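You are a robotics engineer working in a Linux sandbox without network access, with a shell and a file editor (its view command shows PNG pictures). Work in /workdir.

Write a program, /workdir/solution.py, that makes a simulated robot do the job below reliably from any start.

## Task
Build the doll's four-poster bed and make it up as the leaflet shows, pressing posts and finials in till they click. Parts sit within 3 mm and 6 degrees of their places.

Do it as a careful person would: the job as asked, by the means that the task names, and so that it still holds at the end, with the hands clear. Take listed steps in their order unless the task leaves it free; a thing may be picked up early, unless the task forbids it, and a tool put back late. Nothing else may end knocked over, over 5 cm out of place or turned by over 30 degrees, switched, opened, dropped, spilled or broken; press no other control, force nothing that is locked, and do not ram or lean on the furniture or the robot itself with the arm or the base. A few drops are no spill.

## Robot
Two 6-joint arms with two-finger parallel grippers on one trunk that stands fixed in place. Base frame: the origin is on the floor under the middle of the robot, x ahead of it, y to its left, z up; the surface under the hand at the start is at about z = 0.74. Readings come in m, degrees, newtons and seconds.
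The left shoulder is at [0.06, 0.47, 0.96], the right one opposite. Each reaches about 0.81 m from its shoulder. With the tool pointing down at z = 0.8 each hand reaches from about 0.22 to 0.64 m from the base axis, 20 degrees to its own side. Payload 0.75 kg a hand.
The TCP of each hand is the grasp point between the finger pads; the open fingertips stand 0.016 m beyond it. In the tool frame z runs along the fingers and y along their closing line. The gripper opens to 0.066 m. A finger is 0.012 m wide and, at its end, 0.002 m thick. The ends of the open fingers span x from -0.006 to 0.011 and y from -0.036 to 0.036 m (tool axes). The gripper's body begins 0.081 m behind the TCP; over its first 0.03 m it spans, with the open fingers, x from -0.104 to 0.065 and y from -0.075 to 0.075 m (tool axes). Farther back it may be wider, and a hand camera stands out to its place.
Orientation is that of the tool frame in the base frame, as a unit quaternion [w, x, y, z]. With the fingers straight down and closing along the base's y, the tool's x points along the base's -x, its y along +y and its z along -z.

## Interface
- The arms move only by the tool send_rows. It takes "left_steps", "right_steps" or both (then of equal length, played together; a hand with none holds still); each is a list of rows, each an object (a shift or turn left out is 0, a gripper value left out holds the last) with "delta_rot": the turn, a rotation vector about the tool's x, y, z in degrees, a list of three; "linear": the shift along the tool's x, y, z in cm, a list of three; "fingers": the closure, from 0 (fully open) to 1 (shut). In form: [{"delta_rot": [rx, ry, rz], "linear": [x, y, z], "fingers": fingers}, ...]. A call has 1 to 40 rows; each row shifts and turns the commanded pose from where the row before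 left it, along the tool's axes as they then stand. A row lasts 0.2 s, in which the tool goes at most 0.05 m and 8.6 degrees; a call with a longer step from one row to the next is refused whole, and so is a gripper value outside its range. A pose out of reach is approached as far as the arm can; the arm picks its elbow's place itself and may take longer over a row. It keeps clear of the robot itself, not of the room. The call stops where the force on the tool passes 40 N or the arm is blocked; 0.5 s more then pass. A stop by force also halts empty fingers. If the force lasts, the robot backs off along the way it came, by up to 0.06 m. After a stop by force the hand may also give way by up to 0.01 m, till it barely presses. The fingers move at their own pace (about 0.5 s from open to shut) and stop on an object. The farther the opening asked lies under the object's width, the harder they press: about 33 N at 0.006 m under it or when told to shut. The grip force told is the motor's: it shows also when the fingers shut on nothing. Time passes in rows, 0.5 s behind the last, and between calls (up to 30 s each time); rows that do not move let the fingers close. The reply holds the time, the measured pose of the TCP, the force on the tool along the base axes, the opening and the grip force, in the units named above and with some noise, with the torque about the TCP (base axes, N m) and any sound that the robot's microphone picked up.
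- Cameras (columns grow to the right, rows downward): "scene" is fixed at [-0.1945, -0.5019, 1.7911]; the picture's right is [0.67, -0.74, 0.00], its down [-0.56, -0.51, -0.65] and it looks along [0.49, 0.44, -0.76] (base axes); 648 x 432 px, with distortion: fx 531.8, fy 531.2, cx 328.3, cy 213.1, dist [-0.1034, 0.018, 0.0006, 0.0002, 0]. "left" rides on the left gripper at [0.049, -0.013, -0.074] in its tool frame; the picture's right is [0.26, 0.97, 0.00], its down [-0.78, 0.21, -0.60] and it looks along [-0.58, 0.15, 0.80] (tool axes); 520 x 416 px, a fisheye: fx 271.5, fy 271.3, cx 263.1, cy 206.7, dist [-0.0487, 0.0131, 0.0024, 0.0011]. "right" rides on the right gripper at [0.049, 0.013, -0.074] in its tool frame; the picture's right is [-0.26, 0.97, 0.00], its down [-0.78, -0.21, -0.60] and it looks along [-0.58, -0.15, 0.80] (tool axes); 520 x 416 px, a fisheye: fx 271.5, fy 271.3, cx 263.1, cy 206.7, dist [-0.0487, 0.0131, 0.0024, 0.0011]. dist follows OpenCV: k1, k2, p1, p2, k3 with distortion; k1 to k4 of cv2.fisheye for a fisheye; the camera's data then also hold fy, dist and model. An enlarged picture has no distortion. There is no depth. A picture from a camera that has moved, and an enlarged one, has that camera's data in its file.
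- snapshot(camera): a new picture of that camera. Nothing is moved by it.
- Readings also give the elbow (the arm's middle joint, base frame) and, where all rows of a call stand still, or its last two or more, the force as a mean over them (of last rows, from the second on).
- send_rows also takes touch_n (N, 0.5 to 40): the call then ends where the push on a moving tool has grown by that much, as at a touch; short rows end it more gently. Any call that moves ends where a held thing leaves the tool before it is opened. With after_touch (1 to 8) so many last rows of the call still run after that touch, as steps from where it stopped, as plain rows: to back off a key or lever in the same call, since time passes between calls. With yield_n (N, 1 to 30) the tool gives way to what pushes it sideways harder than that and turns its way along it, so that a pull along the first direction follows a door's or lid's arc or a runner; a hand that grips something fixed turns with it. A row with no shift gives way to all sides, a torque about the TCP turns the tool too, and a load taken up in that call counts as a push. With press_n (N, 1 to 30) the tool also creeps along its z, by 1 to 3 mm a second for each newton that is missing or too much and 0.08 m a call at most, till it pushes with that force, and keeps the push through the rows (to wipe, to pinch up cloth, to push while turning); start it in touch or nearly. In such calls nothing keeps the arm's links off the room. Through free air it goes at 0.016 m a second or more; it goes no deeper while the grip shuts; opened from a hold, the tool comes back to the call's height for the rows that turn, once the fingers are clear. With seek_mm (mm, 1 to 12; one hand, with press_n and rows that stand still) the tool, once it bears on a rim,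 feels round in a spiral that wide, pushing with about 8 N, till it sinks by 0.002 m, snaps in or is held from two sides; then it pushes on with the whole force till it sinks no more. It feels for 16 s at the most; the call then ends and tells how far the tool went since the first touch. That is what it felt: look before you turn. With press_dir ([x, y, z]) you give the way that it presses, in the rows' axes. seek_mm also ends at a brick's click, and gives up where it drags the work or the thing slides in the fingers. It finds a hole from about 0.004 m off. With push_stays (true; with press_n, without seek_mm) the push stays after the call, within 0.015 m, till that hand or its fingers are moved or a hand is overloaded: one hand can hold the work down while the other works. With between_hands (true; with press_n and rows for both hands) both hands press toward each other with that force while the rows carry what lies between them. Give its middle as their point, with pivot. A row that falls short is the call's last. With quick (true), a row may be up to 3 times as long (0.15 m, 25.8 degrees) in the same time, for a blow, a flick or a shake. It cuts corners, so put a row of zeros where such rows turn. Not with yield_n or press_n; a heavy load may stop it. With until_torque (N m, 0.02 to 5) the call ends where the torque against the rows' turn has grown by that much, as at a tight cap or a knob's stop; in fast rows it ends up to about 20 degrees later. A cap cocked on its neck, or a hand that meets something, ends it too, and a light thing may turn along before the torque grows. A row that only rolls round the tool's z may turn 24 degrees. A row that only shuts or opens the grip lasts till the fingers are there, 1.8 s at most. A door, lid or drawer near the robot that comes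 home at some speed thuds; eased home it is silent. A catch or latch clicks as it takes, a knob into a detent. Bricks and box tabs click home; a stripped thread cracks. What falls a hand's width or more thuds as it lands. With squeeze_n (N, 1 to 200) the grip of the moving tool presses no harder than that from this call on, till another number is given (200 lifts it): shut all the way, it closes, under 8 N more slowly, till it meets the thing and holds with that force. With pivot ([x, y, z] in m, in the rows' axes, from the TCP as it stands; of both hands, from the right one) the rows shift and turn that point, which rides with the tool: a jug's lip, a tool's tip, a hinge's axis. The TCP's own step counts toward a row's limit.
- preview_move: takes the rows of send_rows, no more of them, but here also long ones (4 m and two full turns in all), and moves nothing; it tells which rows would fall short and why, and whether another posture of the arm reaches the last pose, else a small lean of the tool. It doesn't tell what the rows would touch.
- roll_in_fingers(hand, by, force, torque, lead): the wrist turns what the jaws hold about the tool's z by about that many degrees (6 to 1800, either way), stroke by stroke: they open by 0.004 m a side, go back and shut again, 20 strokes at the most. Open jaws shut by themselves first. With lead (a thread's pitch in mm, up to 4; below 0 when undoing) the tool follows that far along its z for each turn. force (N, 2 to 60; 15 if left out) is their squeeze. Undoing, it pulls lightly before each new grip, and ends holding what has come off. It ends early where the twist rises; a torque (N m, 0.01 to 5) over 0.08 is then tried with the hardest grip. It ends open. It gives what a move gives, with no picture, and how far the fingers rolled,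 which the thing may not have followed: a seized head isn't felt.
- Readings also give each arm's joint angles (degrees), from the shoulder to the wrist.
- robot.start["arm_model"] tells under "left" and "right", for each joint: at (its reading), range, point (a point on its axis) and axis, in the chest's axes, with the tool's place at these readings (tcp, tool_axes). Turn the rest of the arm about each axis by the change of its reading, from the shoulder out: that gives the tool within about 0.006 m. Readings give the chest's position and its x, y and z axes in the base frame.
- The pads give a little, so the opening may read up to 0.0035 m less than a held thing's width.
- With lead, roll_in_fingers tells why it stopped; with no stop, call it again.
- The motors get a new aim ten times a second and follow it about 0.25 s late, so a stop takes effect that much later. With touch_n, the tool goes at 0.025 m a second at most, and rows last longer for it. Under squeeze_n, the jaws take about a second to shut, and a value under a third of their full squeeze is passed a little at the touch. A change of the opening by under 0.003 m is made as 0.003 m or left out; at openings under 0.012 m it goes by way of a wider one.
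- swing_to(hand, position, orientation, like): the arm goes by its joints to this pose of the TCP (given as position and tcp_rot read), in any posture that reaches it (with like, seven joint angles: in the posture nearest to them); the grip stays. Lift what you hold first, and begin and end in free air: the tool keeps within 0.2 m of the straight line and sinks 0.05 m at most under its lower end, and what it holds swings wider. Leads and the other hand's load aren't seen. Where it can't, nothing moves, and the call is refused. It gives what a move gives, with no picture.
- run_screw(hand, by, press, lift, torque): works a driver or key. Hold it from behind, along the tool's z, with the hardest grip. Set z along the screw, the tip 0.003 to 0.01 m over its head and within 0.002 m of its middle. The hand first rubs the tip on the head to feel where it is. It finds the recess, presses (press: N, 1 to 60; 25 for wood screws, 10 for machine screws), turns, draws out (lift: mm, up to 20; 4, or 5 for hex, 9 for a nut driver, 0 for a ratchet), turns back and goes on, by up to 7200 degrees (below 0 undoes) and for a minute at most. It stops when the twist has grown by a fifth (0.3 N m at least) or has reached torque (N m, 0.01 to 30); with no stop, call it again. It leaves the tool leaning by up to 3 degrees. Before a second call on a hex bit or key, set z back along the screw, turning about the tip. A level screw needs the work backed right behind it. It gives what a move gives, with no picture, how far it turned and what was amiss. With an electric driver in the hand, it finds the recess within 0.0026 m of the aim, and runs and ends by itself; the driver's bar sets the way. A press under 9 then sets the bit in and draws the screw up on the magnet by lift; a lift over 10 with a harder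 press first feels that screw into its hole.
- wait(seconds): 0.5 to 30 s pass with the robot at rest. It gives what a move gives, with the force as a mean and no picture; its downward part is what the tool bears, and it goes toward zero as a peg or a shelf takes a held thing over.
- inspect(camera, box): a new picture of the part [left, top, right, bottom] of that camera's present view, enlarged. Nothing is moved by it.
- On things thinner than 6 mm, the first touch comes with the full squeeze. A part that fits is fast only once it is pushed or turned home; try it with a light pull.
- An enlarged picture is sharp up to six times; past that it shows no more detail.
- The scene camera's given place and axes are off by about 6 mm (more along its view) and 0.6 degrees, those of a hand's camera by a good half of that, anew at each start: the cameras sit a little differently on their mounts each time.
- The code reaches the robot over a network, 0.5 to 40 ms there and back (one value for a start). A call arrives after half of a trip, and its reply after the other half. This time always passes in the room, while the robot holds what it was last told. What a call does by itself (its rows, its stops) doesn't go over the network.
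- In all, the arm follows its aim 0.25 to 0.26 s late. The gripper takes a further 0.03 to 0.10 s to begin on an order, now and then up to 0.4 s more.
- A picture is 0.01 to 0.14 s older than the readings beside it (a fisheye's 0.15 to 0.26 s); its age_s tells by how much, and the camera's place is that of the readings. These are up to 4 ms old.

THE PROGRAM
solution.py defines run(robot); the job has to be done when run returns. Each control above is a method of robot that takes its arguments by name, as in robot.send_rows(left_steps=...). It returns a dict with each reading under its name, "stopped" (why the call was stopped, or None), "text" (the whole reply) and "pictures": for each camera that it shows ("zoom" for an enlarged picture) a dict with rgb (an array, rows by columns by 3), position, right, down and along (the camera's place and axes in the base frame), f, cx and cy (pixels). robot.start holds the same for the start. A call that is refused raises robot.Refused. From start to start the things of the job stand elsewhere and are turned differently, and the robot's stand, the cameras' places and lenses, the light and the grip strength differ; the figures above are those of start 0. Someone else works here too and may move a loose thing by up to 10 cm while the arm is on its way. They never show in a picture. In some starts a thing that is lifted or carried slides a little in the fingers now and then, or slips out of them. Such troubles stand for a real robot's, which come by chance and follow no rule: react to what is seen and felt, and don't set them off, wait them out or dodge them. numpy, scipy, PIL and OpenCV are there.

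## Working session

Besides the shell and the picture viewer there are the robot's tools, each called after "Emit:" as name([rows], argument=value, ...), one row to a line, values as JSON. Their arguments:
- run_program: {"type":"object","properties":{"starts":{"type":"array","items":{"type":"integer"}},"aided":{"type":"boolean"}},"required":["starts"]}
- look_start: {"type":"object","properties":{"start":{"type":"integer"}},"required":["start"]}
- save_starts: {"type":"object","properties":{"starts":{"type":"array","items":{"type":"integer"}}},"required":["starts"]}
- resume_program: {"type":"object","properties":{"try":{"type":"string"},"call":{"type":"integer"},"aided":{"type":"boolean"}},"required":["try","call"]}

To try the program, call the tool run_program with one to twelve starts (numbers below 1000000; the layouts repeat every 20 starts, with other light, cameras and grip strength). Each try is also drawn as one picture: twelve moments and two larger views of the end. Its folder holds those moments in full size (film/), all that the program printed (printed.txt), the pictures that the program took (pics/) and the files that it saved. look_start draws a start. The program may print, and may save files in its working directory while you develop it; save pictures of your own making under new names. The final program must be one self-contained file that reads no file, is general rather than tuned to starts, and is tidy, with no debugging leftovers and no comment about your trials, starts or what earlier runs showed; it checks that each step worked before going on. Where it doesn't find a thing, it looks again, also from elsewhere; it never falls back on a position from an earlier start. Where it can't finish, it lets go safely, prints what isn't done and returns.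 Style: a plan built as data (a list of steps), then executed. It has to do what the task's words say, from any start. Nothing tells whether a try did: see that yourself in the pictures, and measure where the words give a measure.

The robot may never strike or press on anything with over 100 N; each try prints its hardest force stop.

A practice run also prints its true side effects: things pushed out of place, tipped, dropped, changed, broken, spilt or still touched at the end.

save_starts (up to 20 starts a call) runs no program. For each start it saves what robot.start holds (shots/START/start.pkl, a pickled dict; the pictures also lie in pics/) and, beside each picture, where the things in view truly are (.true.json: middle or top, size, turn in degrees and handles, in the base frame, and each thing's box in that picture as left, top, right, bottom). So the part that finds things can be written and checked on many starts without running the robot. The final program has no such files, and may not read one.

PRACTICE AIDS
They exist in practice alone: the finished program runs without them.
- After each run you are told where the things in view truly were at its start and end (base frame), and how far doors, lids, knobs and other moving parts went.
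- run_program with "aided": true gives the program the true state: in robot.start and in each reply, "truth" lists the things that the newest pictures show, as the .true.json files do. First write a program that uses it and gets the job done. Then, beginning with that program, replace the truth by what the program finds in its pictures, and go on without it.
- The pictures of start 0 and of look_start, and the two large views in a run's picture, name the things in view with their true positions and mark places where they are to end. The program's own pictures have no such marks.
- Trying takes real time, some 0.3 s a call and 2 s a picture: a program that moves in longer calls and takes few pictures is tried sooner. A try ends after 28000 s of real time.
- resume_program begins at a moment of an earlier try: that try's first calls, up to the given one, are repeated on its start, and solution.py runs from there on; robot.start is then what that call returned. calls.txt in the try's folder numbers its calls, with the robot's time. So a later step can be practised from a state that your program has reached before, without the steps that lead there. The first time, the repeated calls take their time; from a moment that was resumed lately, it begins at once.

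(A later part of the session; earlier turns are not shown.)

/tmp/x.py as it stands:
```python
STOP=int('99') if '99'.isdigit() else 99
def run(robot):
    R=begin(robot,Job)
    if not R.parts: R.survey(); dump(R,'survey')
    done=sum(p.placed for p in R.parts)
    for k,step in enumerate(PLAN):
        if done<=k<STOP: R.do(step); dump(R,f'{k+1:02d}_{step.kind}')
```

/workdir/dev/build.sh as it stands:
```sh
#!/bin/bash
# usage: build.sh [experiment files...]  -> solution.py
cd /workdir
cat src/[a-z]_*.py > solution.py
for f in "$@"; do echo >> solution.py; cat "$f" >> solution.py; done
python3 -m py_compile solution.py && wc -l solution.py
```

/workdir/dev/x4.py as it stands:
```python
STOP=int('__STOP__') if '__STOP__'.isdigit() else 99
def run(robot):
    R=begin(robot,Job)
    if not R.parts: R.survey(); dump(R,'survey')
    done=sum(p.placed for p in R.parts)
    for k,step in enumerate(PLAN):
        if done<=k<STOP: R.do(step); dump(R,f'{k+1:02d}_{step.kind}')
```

```bash
cd /workdir; ls; wc -l src/* dev/*.py; cat dev/b.sh
```

```text
__pycache__
dev
pics
runs
shots
solution.py
src
start0
    81 src/a_math.py
   134 src/b_solid.py
   114 src/c_model.py
   206 src/d_vision.py
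   103 src/e_kin.py
   296 src/f_arm.py
   182 src/g_find.py
   248 src/h_room.py
   278 src/i_plan.py
   230 src/j_work.py
   211 src/k_job.py
    10 dev/a1.py
    12 dev/a2.py
    17 dev/at.py
    52 dev/base.py
    15 dev/col.py
    14 dev/collect.py
    24 dev/dry.py
    14 dev/edgetest.py
    44 dev/env.py
    17 dev/errfit.py
    11 dev/fin.py
    50 dev/fingfit.py
     8 dev/fits.py
    62 dev/geofit.py
    30 dev/idtest.py
    26 dev/kin0.py
    83 dev/kine.py
    31 dev/loc.py
    14 dev/mont.py
    21 dev/partfit.py
    66 dev/partfit2.py
    27 dev/pick.py
    41 dev/plantest.py
    78 dev/rec.py
    66 dev/view0.py
    13 dev/x1.py
     8 dev/x2.py
    38 dev/x3.py
     7 dev/x4.py
    28 dev/xb.py
    16 dev/xp.py
    13 dev/xs.py
  3039 total
#!/bin/bash
# usage: b.sh [stop step] -> dev build
cd /workdir; sed "s/__STOP__/${1:-99}/g" dev/x4.py > /tmp/x.py; dev/build.sh dev/rec.py /tmp/x.py
```

```bash
cd /workdir; cat src/a_math.py src/b_solid.py src/c_model.py
```

```text
import collections
import contextlib
import copy
import functools
import heapq
import itertools

import cv2
import numpy as np
from scipy import ndimage
from scipy.linalg import block_diag
from scipy.spatial import ConvexHull
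from scipy.spatial.transform import Rotation

# ---------------------------------------------------------------- frames
MM = 1e-3
X, Y, Z = np.eye(3)


def unit(v):
    v = np.asarray(v, float)
    return v / np.maximum(np.linalg.norm(v, axis=-1, keepdims=True), 1e-12)


def norm(v):
    return np.linalg.norm(v, axis=-1)


def turn(axis, degrees):
    return Rotation.from_rotvec(unit(axis) * np.radians(degrees)).as_matrix()


def rotvec(R):
    return Rotation.from_matrix(R[:3, :3]).as_rotvec()


def frame(p=(0, 0, 0), R=np.eye(3)):
    T = np.eye(4)
    T[:3, :3], T[:3, 3] = R, p
    return T


def inv(T):
    return frame(-T[:3, :3].T @ T[:3, 3], T[:3, :3].T)


def apply(T, P):
    return np.asarray(P) @ T[:3, :3].T + T[:3, 3]


def shifted(T, d):
    return frame(T[:3, 3] + d, T[:3, :3])


def nudged(T, d):
    """T shifted by d[:3] and turned about its own origin by d[3:], both in the outer axes."""
    return frame(T[:3, 3] + d[:3], Rotation.from_rotvec(d[3:]).as_matrix() @ T[:3, :3])


def gap(A, B):
    """The nudge that takes A to B."""
    return np.r_[B[:3, 3] - A[:3, 3], rotvec(B[:3, :3] @ A[:3, :3].T)]


def between(a, b):
    """The least rotation that takes direction a to direction b."""
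    c = np.cross(a, b)
    return turn(c, np.degrees(np.arctan2(norm(c), np.dot(a, b))))


def angle(a, b):
    return np.degrees(np.arccos(np.clip(np.dot(unit(a), unit(b)), -1, 1)))


def thinned(points, spacing):
    return points[np.unique(np.round(points / spacing), axis=0, return_index=True)[1]]


def spread(mm, degrees):
    """The covariance of a pose, from its spread along and about the three axes."""
    return np.diag(np.r_[np.broadcast_to(mm, 3) * MM, np.radians(np.broadcast_to(degrees, 3))] ** 2)


# ---------------------------------------------------------------- solids and bodies
class Solid:
    """A convex piece of one material, given by its corner points in mm."""

    def __init__(self, points, material):
        self.material = material
        self.points = np.asarray(points, float) * MM
        hull = ConvexHull(self.points)
        planes = hull.equations
        self.planes = planes[np.unique(planes.round(6) + 0.0, axis=0, return_index=True)[1]]
        face, corner = np.nonzero(hull.neighbors > np.arange(len(planes))[:, None])
        sides = np.stack([planes[face, :3], planes[hull.neighbors[face, corner], :3]], 1)
        ends = np.stack([hull.simplices[face, (corner + 1) % 3], hull.simplices[face, (corner + 2) % 3]], 1)
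        real = (sides[:, 0] * sides[:, 1]).sum(1) < 0.9999
        self.ends, self.sides = self.points[ends[real]], sides[real]
        self.centre = (self.points.min(0) + self.points.max(0)) / 2
        self.half, self.radius = self.points.max(0) - self.centre, norm(self.points - self.centre).max()

    def wire(self):
        """Points along the edges."""
        return thinned(np.concatenate([np.linspace(a, b, int(norm(b - a) / 0.003) + 2) for a, b in self.ends]), 1.5 * MM)

    def heights(self, points):
        """How far each point lies outside each face."""
        return points @ self.planes[:, :3].T + self.planes[:, 3]

    def hit(self, origin, rays):
        """Where rays from origin enter the solid (inf if they miss), and the normal there."""
        slope = rays @ self.planes[:, :3].T
        slope[np.abs(slope) < 1e-9] = 1e-9
        t = -(self.planes[:, :3] @ origin + self.planes[:, 3]) / slope
        enter = np.where(slope < 0, t, -np.inf)
        face = enter.argmax(1)
        t_in = enter[np.arange(len(rays)), face]
        inside = (t_in < np.where(slope > 0, t, np.inf).min(1)) & (t_in > 0)
        return np.where(inside, t_in, np.inf), self.planes[face, :3]


def box(x, y, z, material):
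    return Solid(list(itertools.product(x, y, z)), material)


def about(middle, half):
    return middle - half, middle + half


def ring(radius, z, at=(0, 0), n=24):
    a = np.arange(n) * 2 * np.pi / n
    return np.c_[at[0] + radius * np.cos(a), at[1] + radius * np.sin(a), np.full(n, z)]


def bore(at, z, radius):
    """The dark mouth of a round hole."""
    return Solid(np.r_[ring(radius, z, at), ring(radius, z + 0.02, at)], "hole")


def turned(material, *pieces):
    """A body of revolution about z, from convex pieces of its (z, radius) outline."""
    return [Solid(np.concatenate([ring(r, z) for z, r in piece]), material) for piece in pieces]


def cushion(size, corner, edge, material):
    """A box with rounded upright corners and rounded upper and lower edges."""
    points = []
    for a, b in itertools.product(np.radians(np.arange(0, 91, 22.5)), np.radians([0, 30, 60, 90])):
        r = corner - edge + edge * np.cos(b)
        points.append([size[0] / 2 - corner + r * np.cos(a), size[1] / 2 - corner + r * np.sin(a),
                       size[2] / 2 - edge + edge * np.sin(b)])
    signs = np.array(list(itertools.product((-1, 1), repeat=3)))
    return Solid((np.array(points)[:, None] * signs).reshape(-1, 3) + [0, 0, size[2] / 2], material)


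class Body:
    """Solids that move together. `local` is their pose on the parent, or on the board if there is none."""

    def __init__(self, solids=(), local=np.eye(4), parent=None):
        self.solids, self.local, self.parent = solids, local, parent

    @property
    def pose(self):
        return self.parent.pose @ self.local if self.parent else self.local

    def rides_on(self, other):
        return self is other or bool(self.parent and self.parent.rides_on(other))


def cast(bodies, origin, rays):
    """For each ray: the distance to the first solid, its material and normal, and its body's number."""
    depth, normal = np.full(len(rays), np.inf), np.zeros((len(rays), 3))
    material, owner = np.full(len(rays), "", "U10"), np.full(len(rays), -1)
    for number, body in enumerate(bodies):
        R = body.pose[:3, :3]
        o, d = apply(inv(body.pose), origin), rays @ R
        centres = np.array([s.centre for s in body.solids]) - o
        radii = np.array([s.radius for s in body.solids])
        near = (centres ** 2).sum(1)[:, None] - (centres @ d.T) ** 2 < radii[:, None] ** 2
        for solid, row in zip(body.solids, near):
            i = np.flatnonzero(row)
            if len(i):
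                t, n = solid.hit(o, d[i])
                first = t < depth[i]
                i = i[first]
                depth[i], normal[i], material[i], owner[i] = t[first], n[first] @ R.T, solid.material, number
    return depth, material, normal, owner


class Obstacles:
    """Bodies as they stand now, made ready for testing others against them."""

    def __init__(self, bodies):
        self.pieces = [(solid, pose) for body in bodies for pose in [body.pose] for solid in body.solids if solid.material != "hole"]
        poses = np.array([pose for _, pose in self.pieces]).reshape(-1, 4, 4)
        centres, halves = (np.reshape([getattr(solid, name) for solid, _ in self.pieces], (-1, 3, 1)) for name in ("centre", "half"))
        self.centres = (poses[:, :3, :3] @ centres)[..., 0] + poses[:, :3, 3]
        self.halves = (np.abs(poses[:, :3, :3]) @ halves)[..., 0]

    def clearance(self, bodies, enough, least=-np.inf):
        """How far the bodies keep from these, up to `enough`; the search ends once it is under `least`."""
        other, result = Obstacles(bodies), enough
        apart = (np.abs(other.centres[:, None] - self.centres) - other.halves[:, None] - self.halves).max(-1)
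        for i, j in sorted(zip(*np.nonzero(apart < enough)), key=apart.__getitem__):
            (a, A), (b, B) = other.pieces[i], self.pieces[j]
            D = inv(B) @ A
            if b.heights(apply(D, a.points)).min(0).max() < result > a.heights(apply(inv(D), b.points)).min(0).max():
                result = min(result, b.heights(apply(D, a.wire)).max(1).min(), a.heights(apply(inv(D), b.wire)).max(1).min())
                if result < least:
                    break
        return result

    def clear(self, bodies, margin):
        return self.clearance(bodies, margin, margin) >= margin


# ---------------------------------------------------------------- the kit, in mm
# The board's frame: origin in the middle of the mat's top, x away from the robot, z up.
SIDES = (-1, 1)
TABLE_Z, FLOOR_Z, DECK_Z, SLOT_Z, FRAME_Z = -9.0, 17.6, 39.0, 49.2, 50.0
BOARD_HALF = np.array([160, 390]) * MM
BED_X = 75.0
SOCKETS = [(BED_X + 36 * a, 68.0 * b) for a in (1, -1) for b in SIDES]
POST_HOLDERS = [(95.0, -165.0 - 58 * k) for k in range(4)]
FINIAL_STANDS = [(-115.0, a * y) for a in SIDES for y in (275.0, 330.0)]
PANEL_HOLDERS = {"headboard": (-110.0, 185.0), "footboard": (-110.0, -185.0)}


def board_solids():
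    solids = [box((-160, 160), (-390, 390), (TABLE_Z, -0.01), "pine"), box((-160, 160), (-390, 390), (-0.01, 0), "mat")]
    for x, y in PANEL_HOLDERS.values():
        solids.append(box(about(x, 8.2), about(y, 33.8), (0, 13), "pine"))
    for x, y in FINIAL_STANDS:
        solids += [box(about(x, 9.6), about(y, 9.6), (0, 8), "pine"), bore((x, y), 8, 3.7)]
    for x, y in POST_HOLDERS:
        solids += [box(about(x, 10.5), about(y, 10.5), (0, 11.6), "pine"), bore((x, y), 11.6, 4.3)]
    return solids


def bed_solids():
    """The bed's frame on its plate, which stands loose on the mat; it starts out with its origin on the board's."""
    solids = [box((-25, 133), (-105, 105), (0, FLOOR_Z), "pine"), box(about(BED_X, 29.5), (-61, 61), (36.9, DECK_Z), "pine")]
    for x, y in SOCKETS:
        solids += [box(about(x, 6.95), about(y, 6.95), (FLOOR_Z, FRAME_Z), "mahogany"), bore((x, y), FRAME_Z, 4.26)]
    for a in SIDES:
        solids += [box(about(BED_X, 29.05), about(68 * a, 6.95), (34.4, SLOT_Z), "mahogany"),
                   box(about(BED_X, 27.65), about(68 * a, 2.4), (SLOT_Z, SLOT_Z + 0.02), "hole"),
                   box(about(BED_X + 32.25 * a, 2.75), (-61.05, 61.05), (36.9, 47.2), "mahogany"),
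                   box(about(BED_X, 32), about(54.8 * a, 3.3), (FLOOR_Z, 36.9), "mahogany")]
    return solids


def surround_solids():
    """The table, its brink, over which a thing may stick out, and the room that the leaflet takes up."""
    leaflet = [(x, y, z) for x, z in [(180, TABLE_Z), (390, 260), (390, TABLE_Z)] for y in (-270, 270)]
    return [box((-184, 420), (-600, 600), (-50, TABLE_Z), "table"), box((-215, -184), (-600, 600), (-50, TABLE_Z), "brink"),
            Solid(leaflet, "")]


def robot_solids():
    """The robot's own deck, with room to spare, in its base frame."""
    return [box((-400, 184), (-700, 700), (500, 848), "")]


def trundle_solids():
    nose = [(x, a * y, z) for x, y, top in [(36.4, 49.2, 16.2), (41, 45.6, 13.6)] for a in SIDES for z in (0, top)]
    solids = [box((-27, -23.7), (-52, 52), (0.5, 17.5), "mahogany"), box((-23.7, -21.2), (-46.3, 46.3), (0, 16.2), "pine"),
              box((-21.2, 36.4), (-46.3, 46.3), (0, 1.8), "pine"), Solid(nose, "pine"),
              *(box((-23.7, 36.4), about(47.75 * a, 1.45), (0, 16.2), "pine") for a in SIDES)]
    for piece in ([(-41, 3.6), (-39.6, 5), (-35, 5), (-33, 2.3)], [(-33, 2.3), (-27, 2.3)]):
        solids.append(Solid(np.concatenate([ring(r, x) for x, r in piece])[:, [2, 0, 1]] + [0, 0, 9.3], "brass"))
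    return solids


def panel_solids(height, arch):
    outline = [(-1, 0), (1, 0)] + [(a, height - arch * a * a) for a in np.linspace(-1, 1, 9)]
    return [Solid([(x, 26.8 * a, z) for x in (-2, 2) for a, z in outline], "panel")]


def quilt_solids():
    patches = [((-10.25, 10.25), (30.75, 40.6)), ((10.25, 20.5), (20.5, 30.75)), ((-20.5, -10.25), (20.5, 30.75)),
               ((20.5, 27.6), (10.25, 20.5)), ((-27.6, -20.5), (10.25, 20.5))]
    return [cushion((56, 82, 9), 9, 3.3, "patchwork"),
            *(box(x, a * np.array(y), (3, 9.02), "rose") for x, y in patches for a in SIDES)]


def canopy_solids():
    solids = [box((-34.1, 34.1), (-2.9, 2.9), (0.5, 16.9), "mahogany")]
    for a in SIDES:
        solids += [box(about(36 * a, 1.9), (-61.55, 61.55), (0.5, 16), "mahogany"),
                   box((-29.55, 29.55), about(68 * a, 1.9), (0.5, 16), "mahogany")]
        for b in SIDES:
            solids += [box(about(36 * a, 6.45), about(68 * b, 6.45), (0, 17), "mahogany"),
                       bore((36 * a, 68 * b), 17, 3.62)]
    return solids


SHAPES = {
    "bed": bed_solids(),
    "trundle": trundle_solids(),
    "headboard": panel_solids(56, 6.7),
    "footboard": panel_solids(34, 6.2),
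    "mattress": [cushion((56, 119, 18), 9, 3.5, "ticking")],
    "pillow": [cushion((44, 26, 12), 8, 3.5, "linen")],
    "quilt": quilt_solids(),
    "canopy": canopy_solids(),
    "post": turned("mahogany", [(0, 2.5), (2.5, 3.7), (11.5, 3.7)], [(11.5, 6.3), (17, 6.3), (19.5, 4.1)],
                   [(19.5, 4.1), (29, 5.9), (37, 5.9), (45.5, 4)], [(45.5, 4), (48.5, 5.8), (51.5, 5.8), (54.5, 4.4)],
                   [(54.5, 4.4), (64, 5.3), (82, 5.2), (102, 3.9)], [(102, 3.9), (105.5, 6), (109.5, 6)],
                   [(109.5, 2.9), (115, 2.9), (117.5, 1.5)]),
    "finial": turned("brass", [(0, 1.7), (2.3, 3), (7.2, 3)], [(7.2, 5.4), (9.2, 5.4), (11, 3.4)],
                     [(11, 3.4), (13.3, 5.9), (20.5, 5.9), (24, 3.7), (26.3, 0.7)]),
}

FLAT, ON_ITS_SIDE, ON_ITS_FACE = np.eye(4), frame(6 * MM * Z, turn(Y, 90)), frame(2 * MM * Z, turn(Y, 90))
ROUND = ("post", "finial")
Kind = collections.namedtuple("Kind", "rests spins yaw_period yaw_step lopsided")
KINDS = {
    "trundle": Kind([FLAT], [0], 360, 12, False),
    "canopy": Kind([FLAT], [0, 180], 180, 6, False),
    "quilt": Kind([FLAT], [0, 180], 180, 12, False),
    "mattress": Kind([FLAT], [0, 180], 180, 9, False),
    "pillow": Kind([FLAT], [0, 180], 180, 15, False),
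    "finial": Kind([ON_ITS_SIDE], [0, -12, 12], 360, 30, True),
    "post": Kind([ON_ITS_SIDE], [0, -12, 12], 360, 8, True),
    "headboard": Kind([ON_ITS_FACE], [0, 180], 360, 12, True),
    "footboard": Kind([ON_ITS_FACE], [0, 180], 360, 12, True),
}
```

```bash
cd /workdir; cat src/d_vision.py src/e_kin.py
```

```text
# ---------------------------------------------------------------- pictures
# Mean and spread of log(R/G), log(G/B) and log brightness of each material, taken against the mat's.
COLOURS = {
    "mat": ((0.0, 0.0, -0.05), (0.04, 0.045, 0.3)),
    "table": ((0.09, 0.09, 0.4), (0.05, 0.06, 0.3)),
    "pine": ((0.30, 0.50, -0.15), (0.07, 0.13, 0.5)),
    "mahogany": ((0.56, 0.45, -0.8), (0.13, 0.17, 0.5)),
    "panel": ((0.52, 0.3, -0.7), (0.14, 0.3, 0.5)),
    "hole": ((0.45, 0.4, -1.8), (0.25, 0.3, 0.55)),
    "brass": ((0.32, 1.0, -0.5), (0.11, 0.33, 0.6)),
    "black": ((0.08, 0.08, -1.5), (0.11, 0.13, 0.5)),
    "ticking": ((0.04, 0.04, 0.2), (0.07, 0.07, 0.35)),
    "linen": ((0.09, 0.07, 0.45), (0.05, 0.06, 0.25)),
    "patchwork": ((0.08, 0.1, 0.35), (0.11, 0.08, 0.3)),
    "rose": ((0.58, -0.03, 0.1), (0.11, 0.08, 0.35)),
}


def tones(rgb):
    logs = np.log(np.asarray(rgb, np.float32) + 6)
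    return np.stack([logs[..., 0] - logs[..., 1], logs[..., 1] - logs[..., 2], logs.mean(-1)], -1)


def likeness(tone, material, shade=0):
    """From 0 to 1: how much a tone looks like the material, which may lie in so deep a shade."""
    mean, spread = COLOURS[material]
    off = tone - mean
    dimmed = np.clip(-off[..., 2:], 0, shade)
    return 1 / (1 + ((((off + dimmed * Z) / spread / (1 + 0.6 * dimmed)) ** 2).sum(-1) / 7) ** 3)


class View:
    """A picture. Its camera's pose on the board is that of the body `camera`."""

    def __init__(self, picture, camera):
        self.camera = camera
        self.rgb = cv2.GaussianBlur(picture["rgb"].astype(np.float32), (0, 0), 0.7)
        self.size = np.array(self.rgb.shape[1::-1])
        self.f = np.array([picture["f"], picture.get("fy", picture["f"])])
        self.c = np.array([picture["cx"], picture["cy"]])
        self.lens = [*picture["dist"][::-1], 1] if picture.get("model") == "fisheye" else None
        self.mat = None

    def reduced(self, factor):
        view = copy.copy(self)
        view.size = np.round(self.size * min(factor, 1)).astype(int)
        view.rgb = cv2.resize(self.rgb, view.size.tolist(), interpolation=cv2.INTER_AREA)
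        view.f, view.c = self.f * view.size / self.size, (self.c + 0.5) * view.size / self.size - 0.5
        return view

    def held_still(self):
        """The same picture, with its camera's pose fixed as it is known now."""
        view = copy.copy(self)
        view.camera = Body(local=self.camera.pose)
        return view

    @property
    def origin(self):
        return self.camera.pose[:3, 3]

    def project(self, points):
        C = apply(inv(self.camera.pose), points)
        if self.lens is None:
            return C[..., :2] / np.maximum(C[..., 2:], 1e-4) * self.f + self.c
        off = np.minimum(np.arctan2(norm(C[..., :2]), C[..., 2]), 1.5)
        return unit(C[..., :2]) * (off * np.polyval(self.lens, off * off))[..., None] * self.f + self.c

    def rays(self, pixels):
        x = (pixels - self.c) / self.f
        off = np.arctan(norm(x))
        for _ in range(0 if self.lens is None else 6):
            off = norm(x) / np.polyval(self.lens, off * off)
        return np.c_[unit(x) * np.sin(off)[:, None], np.cos(off)] @ self.camera.pose[:3, :3].T

    def shows(self, pixels, margin=4):
        inside = (pixels > margin).all(-1) & (pixels < self.size - 1 - margin).all(-1)
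        return inside if self.lens is None else inside & (norm(pixels - self.c) < self.f[0] - margin)

    def colour(self, pixels):
        pixels = pixels.astype(np.float32)
        return cv2.remap(self.rgb, pixels[..., 0], pixels[..., 1], cv2.INTER_LINEAR, borderMode=cv2.BORDER_REPLICATE)

    def tone(self, pixels):
        return tones(self.colour(pixels)) - self.mat

    def balance(self, bodies, known=None):
        """Take the mat's tone from the picture; `known` is its tone in this camera's earlier ones."""
        grid = np.stack(np.meshgrid(*[np.linspace(5, s - 6, 48) for s in self.size]), -1).reshape(-1, 2)
        grid = grid[self.shows(grid)]
        tone = tones(self.colour(grid[None])[0])
        material = cast(bodies, self.origin, self.rays(grid))[1]
        if known is None:
            greys = tone[(material == "mat") & (tone[:, 2] > 4) & (norm(tone[:, :2]) < 0.25)]
            if len(greys) >= 20:
                bluest = greys[np.argsort(greys[:, :2].sum(1))[:len(greys) // 2]]
                self.mat = np.median(bluest, 0)
            return
        levels = []
        for name, offset in (("mat", 0), ("pine", -0.05)):
            mean, spread = COLOURS[name]
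            fits = (material == name) & (norm((tone - known - mean)[:, :2] / spread[:2]) < 1.5) & (tone[:, 2] > 3.9)
            levels = np.r_[levels, tone[fits, 2] - offset]
        self.mat = np.r_[known[:2], np.median(levels) if len(levels) >= 20 else known[2]]


def outline(view, bodies, fitted, spacing):
    """Points on the edges of the fitted bodies that this view should show, and what lies on their two sides."""
    origin, found = view.origin, []
    for number, body in enumerate(bodies):
        if body not in fitted:
            continue
        local = apply(inv(body.pose), origin)
        for solid in body.solids:
            facing = np.einsum("esk,ek->es", solid.sides, local - solid.ends[:, 0]) > 0
            crease = facing.all(1) & ((solid.sides[:, 0] * solid.sides[:, 1]).sum(1) < 0.5)
            ends = apply(body.pose, solid.ends[(facing[:, 0] != facing[:, 1]) | crease])
            along = ends[:, 1] - ends[:, 0]
            sight = ends.mean(1) - origin
            counts = norm(np.cross(along, unit(sight))) / norm(sight) * view.f[0] / spacing + 1e-9
            marks = np.arange(0.5, counts.sum())
            i = np.searchsorted(np.cumsum(counts), marks)
            share = (np.cumsum(counts)[i] - marks) / counts[i]
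            found.append(np.c_[ends[i, 1] - share[:, None] * along[i], unit(along[i]), np.full(len(i), number)])
    found = np.concatenate(found)
    found = found[view.shows(view.project(found[:, :3]), 6)]
    points, pixels = found[:, :3], view.project(found[:, :3])
    normals = unit(view.project(points + 1e-4 * found[:, 3:6]) - pixels)[:, ::-1] * [1, -1]
    probes = np.concatenate([pixels + k * normals for k in (-2, 2, -0.1, 0.1)])
    depth, material, face, _ = (a.reshape(4, len(points), *a.shape[1:]) for a in cast(bodies, origin, view.rays(probes)))
    beyond = depth[2:] - norm(points - origin)
    good = (beyond.min(0) > -2 * MM) & (np.abs(beyond).min(0) < 2 * MM) & (material[:2] == material[2:]).all(0)
    for a, b in ((0, 1), (2, 3)):
        good &= (material[a] != material[b]) | ((face[a] * face[b]).sum(1) < 0.5)
    return points[good], pixels[good], normals[good], material[:2, good], found[good, 6].astype(int)


def find_edges(view, pixels, normals, materials, reach):
    """How far along its normal each edge lies in the picture, and how sure that is (0 to 1)."""
    steps = np.arange(-reach - 2.5, reach + 2.6, 0.5)
    line = pixels[:, None] + steps[:, None] * normals[:, None]
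    along = (normals[:, ::-1] * [1, -1])[:, None]
    profile = np.mean([view.colour(line + k * along) for k in (-1.5, 0, 1.5)], 0)
    slope = norm(profile[:, 2:] - profile[:, :-2])
    tone = tones(profile) - view.mat
    match = np.ones((2, *tone.shape[:2]))
    for side, name in itertools.product((0, 1), set(materials.ravel()) & set(COLOURS)):
        rows = materials[side] == name
        match[side, rows] = likeness(tone[rows], name, 0.8)
    before, after = match[0, :, :-10], match[1, :, 10:]
    plain = np.isin(materials, ("", "mat", "table", "brink"))[:, :, None]
    agree = np.maximum(before, 0.25 * plain[0]) * np.maximum(after, 0.25 * plain[1])
    agree *= view.shows(line[:, 5:-5], 3)
    for side, shift in ((0, slice(None, -10)), (1, slice(10, None))):
        expected = np.isin(materials[side], ("black", "hole", "mahogany", "panel"))[:, None]
        agree *= np.where(expected, 1, 1 - 0.6 * likeness(tone[:, shift], "black"))
    left, middle, right = slope[:, 3:-5], slope[:, 4:-4], slope[:, 5:-3]
    sure = agree * ((middle > left) & (middle >= right)) * middle ** 2 / (middle ** 2 + 60)
    best = (sure * np.sqrt(middle) * np.exp(-(steps[5:-5] / reach) ** 2)).argmax(1)
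    a, b, c, sure = (v[np.arange(len(best)), best] for v in (left, middle, right, sure))
    sure = sure * np.where(materials[0] == materials[1], 0.4, 1)
    return steps[5:-5][best] + np.clip(0.25 * (a - c) / np.minimum(a - 2 * b + c, -1e-6), -0.5, 0.5), sure


def fit(views, bodies, fitted, unknowns, reaches):
    """Move the unknown poses till the fitted bodies' edges lie on those in the pictures.

    unknowns maps a body to the covariance of its present pose; reaches are the search widths in
    degrees, round by round. Gives each unknown's new covariance, and for each fitted body the
    number of its edge points that were found and that were looked for.
    """
    nodes = list(unknowns)
    prior = {node: node.local for node in nodes}
    stiffness = block_diag(*(np.linalg.inv(unknowns[node]) for node in nodes))
    for width in np.radians(reaches):
        found = [np.zeros((0, len(stiffness) + 4))]
        for view in (view.reduced(7 / (width * view.f[0])) for view in views):
            reach = max(width * view.f[0], 2.5)
            points, pixels, normals, materials, owner = outline(view, bodies, fitted, 4)
            if not len(points):
                continue
            offset, sure = find_edges(view, pixels, normals, materials, reach)
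            push = np.stack([((view.project(points + 1e-5 * e) - pixels) * normals).sum(1) for e in np.eye(3)], 1) * 1e5
            columns = [offset, sure, owner, np.full(len(points), reach)]
            for node in nodes:
                moves = np.array([body.rides_on(node) for body in bodies])[owner] - 1.0 * view.camera.rides_on(node)
                axes = node.parent.pose[:3, :3] if node.parent else np.eye(3)
                columns.append(moves[:, None] * np.c_[push @ axes, np.cross(points - node.pose[:3, 3], push) @ axes])
            found.append(np.column_stack(columns))
        found = np.concatenate(found)
        (offsets, weights, owners, reach), rows = found[:, :4].T, found[:, 4:]
        pull = stiffness @ np.concatenate([gap(node.local, prior[node]) for node in nodes])
        step = np.zeros(len(pull))
        for share in np.geomspace(0.7, 0.2, 5):
            scale = np.maximum(share * reach, 0.7)
            weight = weights / (1 + ((offsets - rows @ step) / scale) ** 2) ** 2 / (1 + scale ** 2) / 2
            information = rows.T @ (rows * weight[:, None]) + stiffness
            step = np.linalg.solve(information, rows.T @ (weight * offsets) + pull)
        for k, node in enumerate(nodes):
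            node.local = nudged(node.local, step[6 * k:6 * k + 6])
    hits = (np.abs(offsets - rows @ step) < np.maximum(0.35 * reach, 1.2)) & (weights > 0.12)
    counts = {body: (int(hits[owners == n].sum()), int((owners == n).sum()))
              for n, body in enumerate(bodies) if body in fitted}
    covariance = np.linalg.inv(information)
    return {node: covariance[6 * k:6 * k + 6, 6 * k:6 * k + 6] for k, node in enumerate(nodes)}, counts


# ---------------------------------------------------------------- the arms' geometry
# Joints: waist, shoulder, elbow, forearm roll, wrist pitch, wrist roll; in radians, about z or y of the link before.
# Commands keep within RANGES. Postures are planned some degrees inside LIMITS; the shoulder sags past its command.
HANDS = ("left", "right")
SHOULDERS = {"left": np.array([0.06, 0.47, 0.96]), "right": np.array([0.06, -0.47, 0.96])}
AXES = np.array([Z, Y, Y, Z, Y, Z])
LINKS = np.array([[0, 0, 0], [0.0595, 0, 0.3], [0, 0, 0.2], [0, 0, 0.1], [0, 0, 0.0697], [0, 0, 0.13]])
RANGES = np.radians([[-90, 90], [-65, 69.7], [16, 168], [-165, 165], [6, 124], [-173, 173]])
LIMITS = np.radians([[-85, 85], [-60, 72], [19, 165], [-160, 160], [9, 122], [-170, 170]])
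LINK_MASSES = np.array([0, 0.79, 0.32, 0.41, 0.12, 0.71])


def link_frames(hand, q):
    """For each joint, the pose of its link in the base frame; the last is the tool's."""
    frames, p, R = [], SHOULDERS[hand], np.eye(3)
    for axis, link, c, s in zip(AXES, LINKS, np.cos(q), np.sin(q)):
        R = R @ (np.array([[c, 0, s], [0, 1, 0], [-s, 0, c]]) if axis[1] else np.array([[c, -s, 0], [s, c, 0], [0, 0, 1]]))
        frames.append(frame(p, R))
        p = p + R @ link
    return np.array([*frames, frame(p, R)])


def chain(hand, q):
    """The joints' points and axes, and the tool's pose, in the base frame."""
    frames = link_frames(hand, q)
    return frames[:6, :3, 3], np.einsum("jab,jb->ja", frames[:6, :3, :3], AXES), frames[6]


def tool_pose(hand, q):
    return link_frames(hand, q)[6]


def jacobian(hand, q):
    points, axes, tool = chain(hand, q)
    return np.r_[np.cross(axes, tool[:3, 3] - points).T, axes.T]


def gravity_torques(hand, q):
    points, axes, tool = chain(hand, q)
    ends = np.r_[points[1:], [tool[:3, 3] - 0.04 * tool[:3, 2]]]
    middles = 0.35 * points + 0.65 * ends
    return np.array([axes[j] @ np.cross(LINK_MASSES[j:] @ (middles[j:] - points[j]), -9.81 * Z) for j in range(6)])


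def joints_for(hand, T):
    """The joint angles for one tool pose or an array of them; NaN where it is too far."""
    x, y, h = np.moveaxis(T[..., :3, 3] - (LINKS[4, 2] + LINKS[5, 2]) * T[..., :3, 2] - SHOULDERS[hand], -1, 0)
    upper, fore, kink = norm(LINKS[1]), LINKS[2, 2] + LINKS[3, 2], np.arctan2(LINKS[1, 0], LINKS[1, 2])
    cosine = (x * x + y * y + h * h - upper ** 2 - fore ** 2) / (2 * upper * fore)
    waist, fold = np.arctan2(y, x), np.arccos(np.where(np.abs(cosine) > 1, np.nan, cosine))
    lean = np.arctan2(np.hypot(x, y), h) - np.arctan2(fore * np.sin(fold), upper + fore * cosine)
    c, s, cw, sw = np.cos(lean + fold), np.sin(lean + fold), np.cos(waist), np.sin(waist)
    forearm = np.stack([c * cw, c * sw, -s, -sw, cw, 0 * c, s * cw, s * sw, c], -1).reshape(*np.shape(c), 3, 3)
    W = forearm @ T[..., :3, :3]
    return np.stack([waist, lean - kink, fold + kink, np.arctan2(W[..., 1, 2], W[..., 0, 2]),
                     np.arccos(np.clip(W[..., 2, 2], -1, 1)), np.arctan2(W[..., 2, 1], -W[..., 2, 0])], -1)


def slack(q):
    """How many degrees the joints have left to their limits; below 0 where out of reach."""
    return np.degrees(np.nan_to_num(np.minimum(q - LIMITS[:, 0], LIMITS[:, 1] - q), nan=-1.0).min(-1))


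# The hand, in mm of the tool's frame.
TIP, PADS = np.array([3.4, 0, 16]) * MM, np.array([3.2, 0, 12]) * MM
FULL_OPENING = 66 * MM


def camera_mount(hand):
    a = 1 if hand == "left" else -1
    axes = np.c_[[a * 0.256, 0.9666, 0], [-0.776, a * 0.206, -0.597], [-0.577, a * 0.153, 0.802]]
    return frame(np.array([48.8, -a * 13, -74.2]) * MM, Rotation.from_matrix(axes).as_matrix())


def finger_solids(side):
    """A shut finger's tip and its root."""
    sections = [(16, -1.54, 8.34, -0.13, 1.73), (-28, -17.56, 16.92, 4.39, 21.58), (-33, -19.4, 17.9, 4.9, 23.5),
                (-50, -27, 28, 6.7, 26.3), (-81, -21, 21, 7.5, 28)]
    corners = [[(x, side * y, s[0]) for x in s[1:3] for y in s[3:]] for s in sections]
    return [Solid(np.concatenate(corners[:2]), "black"), Solid(np.concatenate(corners[1:]), "black")]


@functools.cache
def palm_solids(hand):
    """What lies behind the fingers, with some mm to spare: rail, motor, the two cameras."""
    side = -13 if hand == "left" else 13
    mount = [(-36, -112), (-36, -138), (-78, -143), (-119, -121), (-107, -90), (-70, -106)]
    cube = [(20, -94), (50, -100), (71, -82), (60, -66), (38, -79), (20, -84)]
    return [box((-26, 26), (-79, 79), (-104, -77), "black"), box((-41, 35), (-34, 34), (-104, -80), "black"),
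            box((-41, 30), (-38, 38), (-215, -104), "black"),
            Solid([(x, y, z) for x, z in mount for y in (-27, 27)], "black"),
            Solid([(x, y, z) for x, z in cube for y in about(side, 14)], "black")]


def hand_figure(hand, T, opening):
    """The bodies of a hand at this pose: two fingers and the palm."""
    return [*(Body(FINGERS[side], T @ frame(side * opening / 2 * Y)) for side in SIDES), Body(palm_solids(hand), T)]


FINGERS = {side: finger_solids(side) for side in SIDES}
LIMB_SOLIDS = {1: [box((-30, 85), (-52, 52), (-30, 330), "black")], 2: [box((-28, 28), (-42, 42), (-30, 320), "black")]}
```

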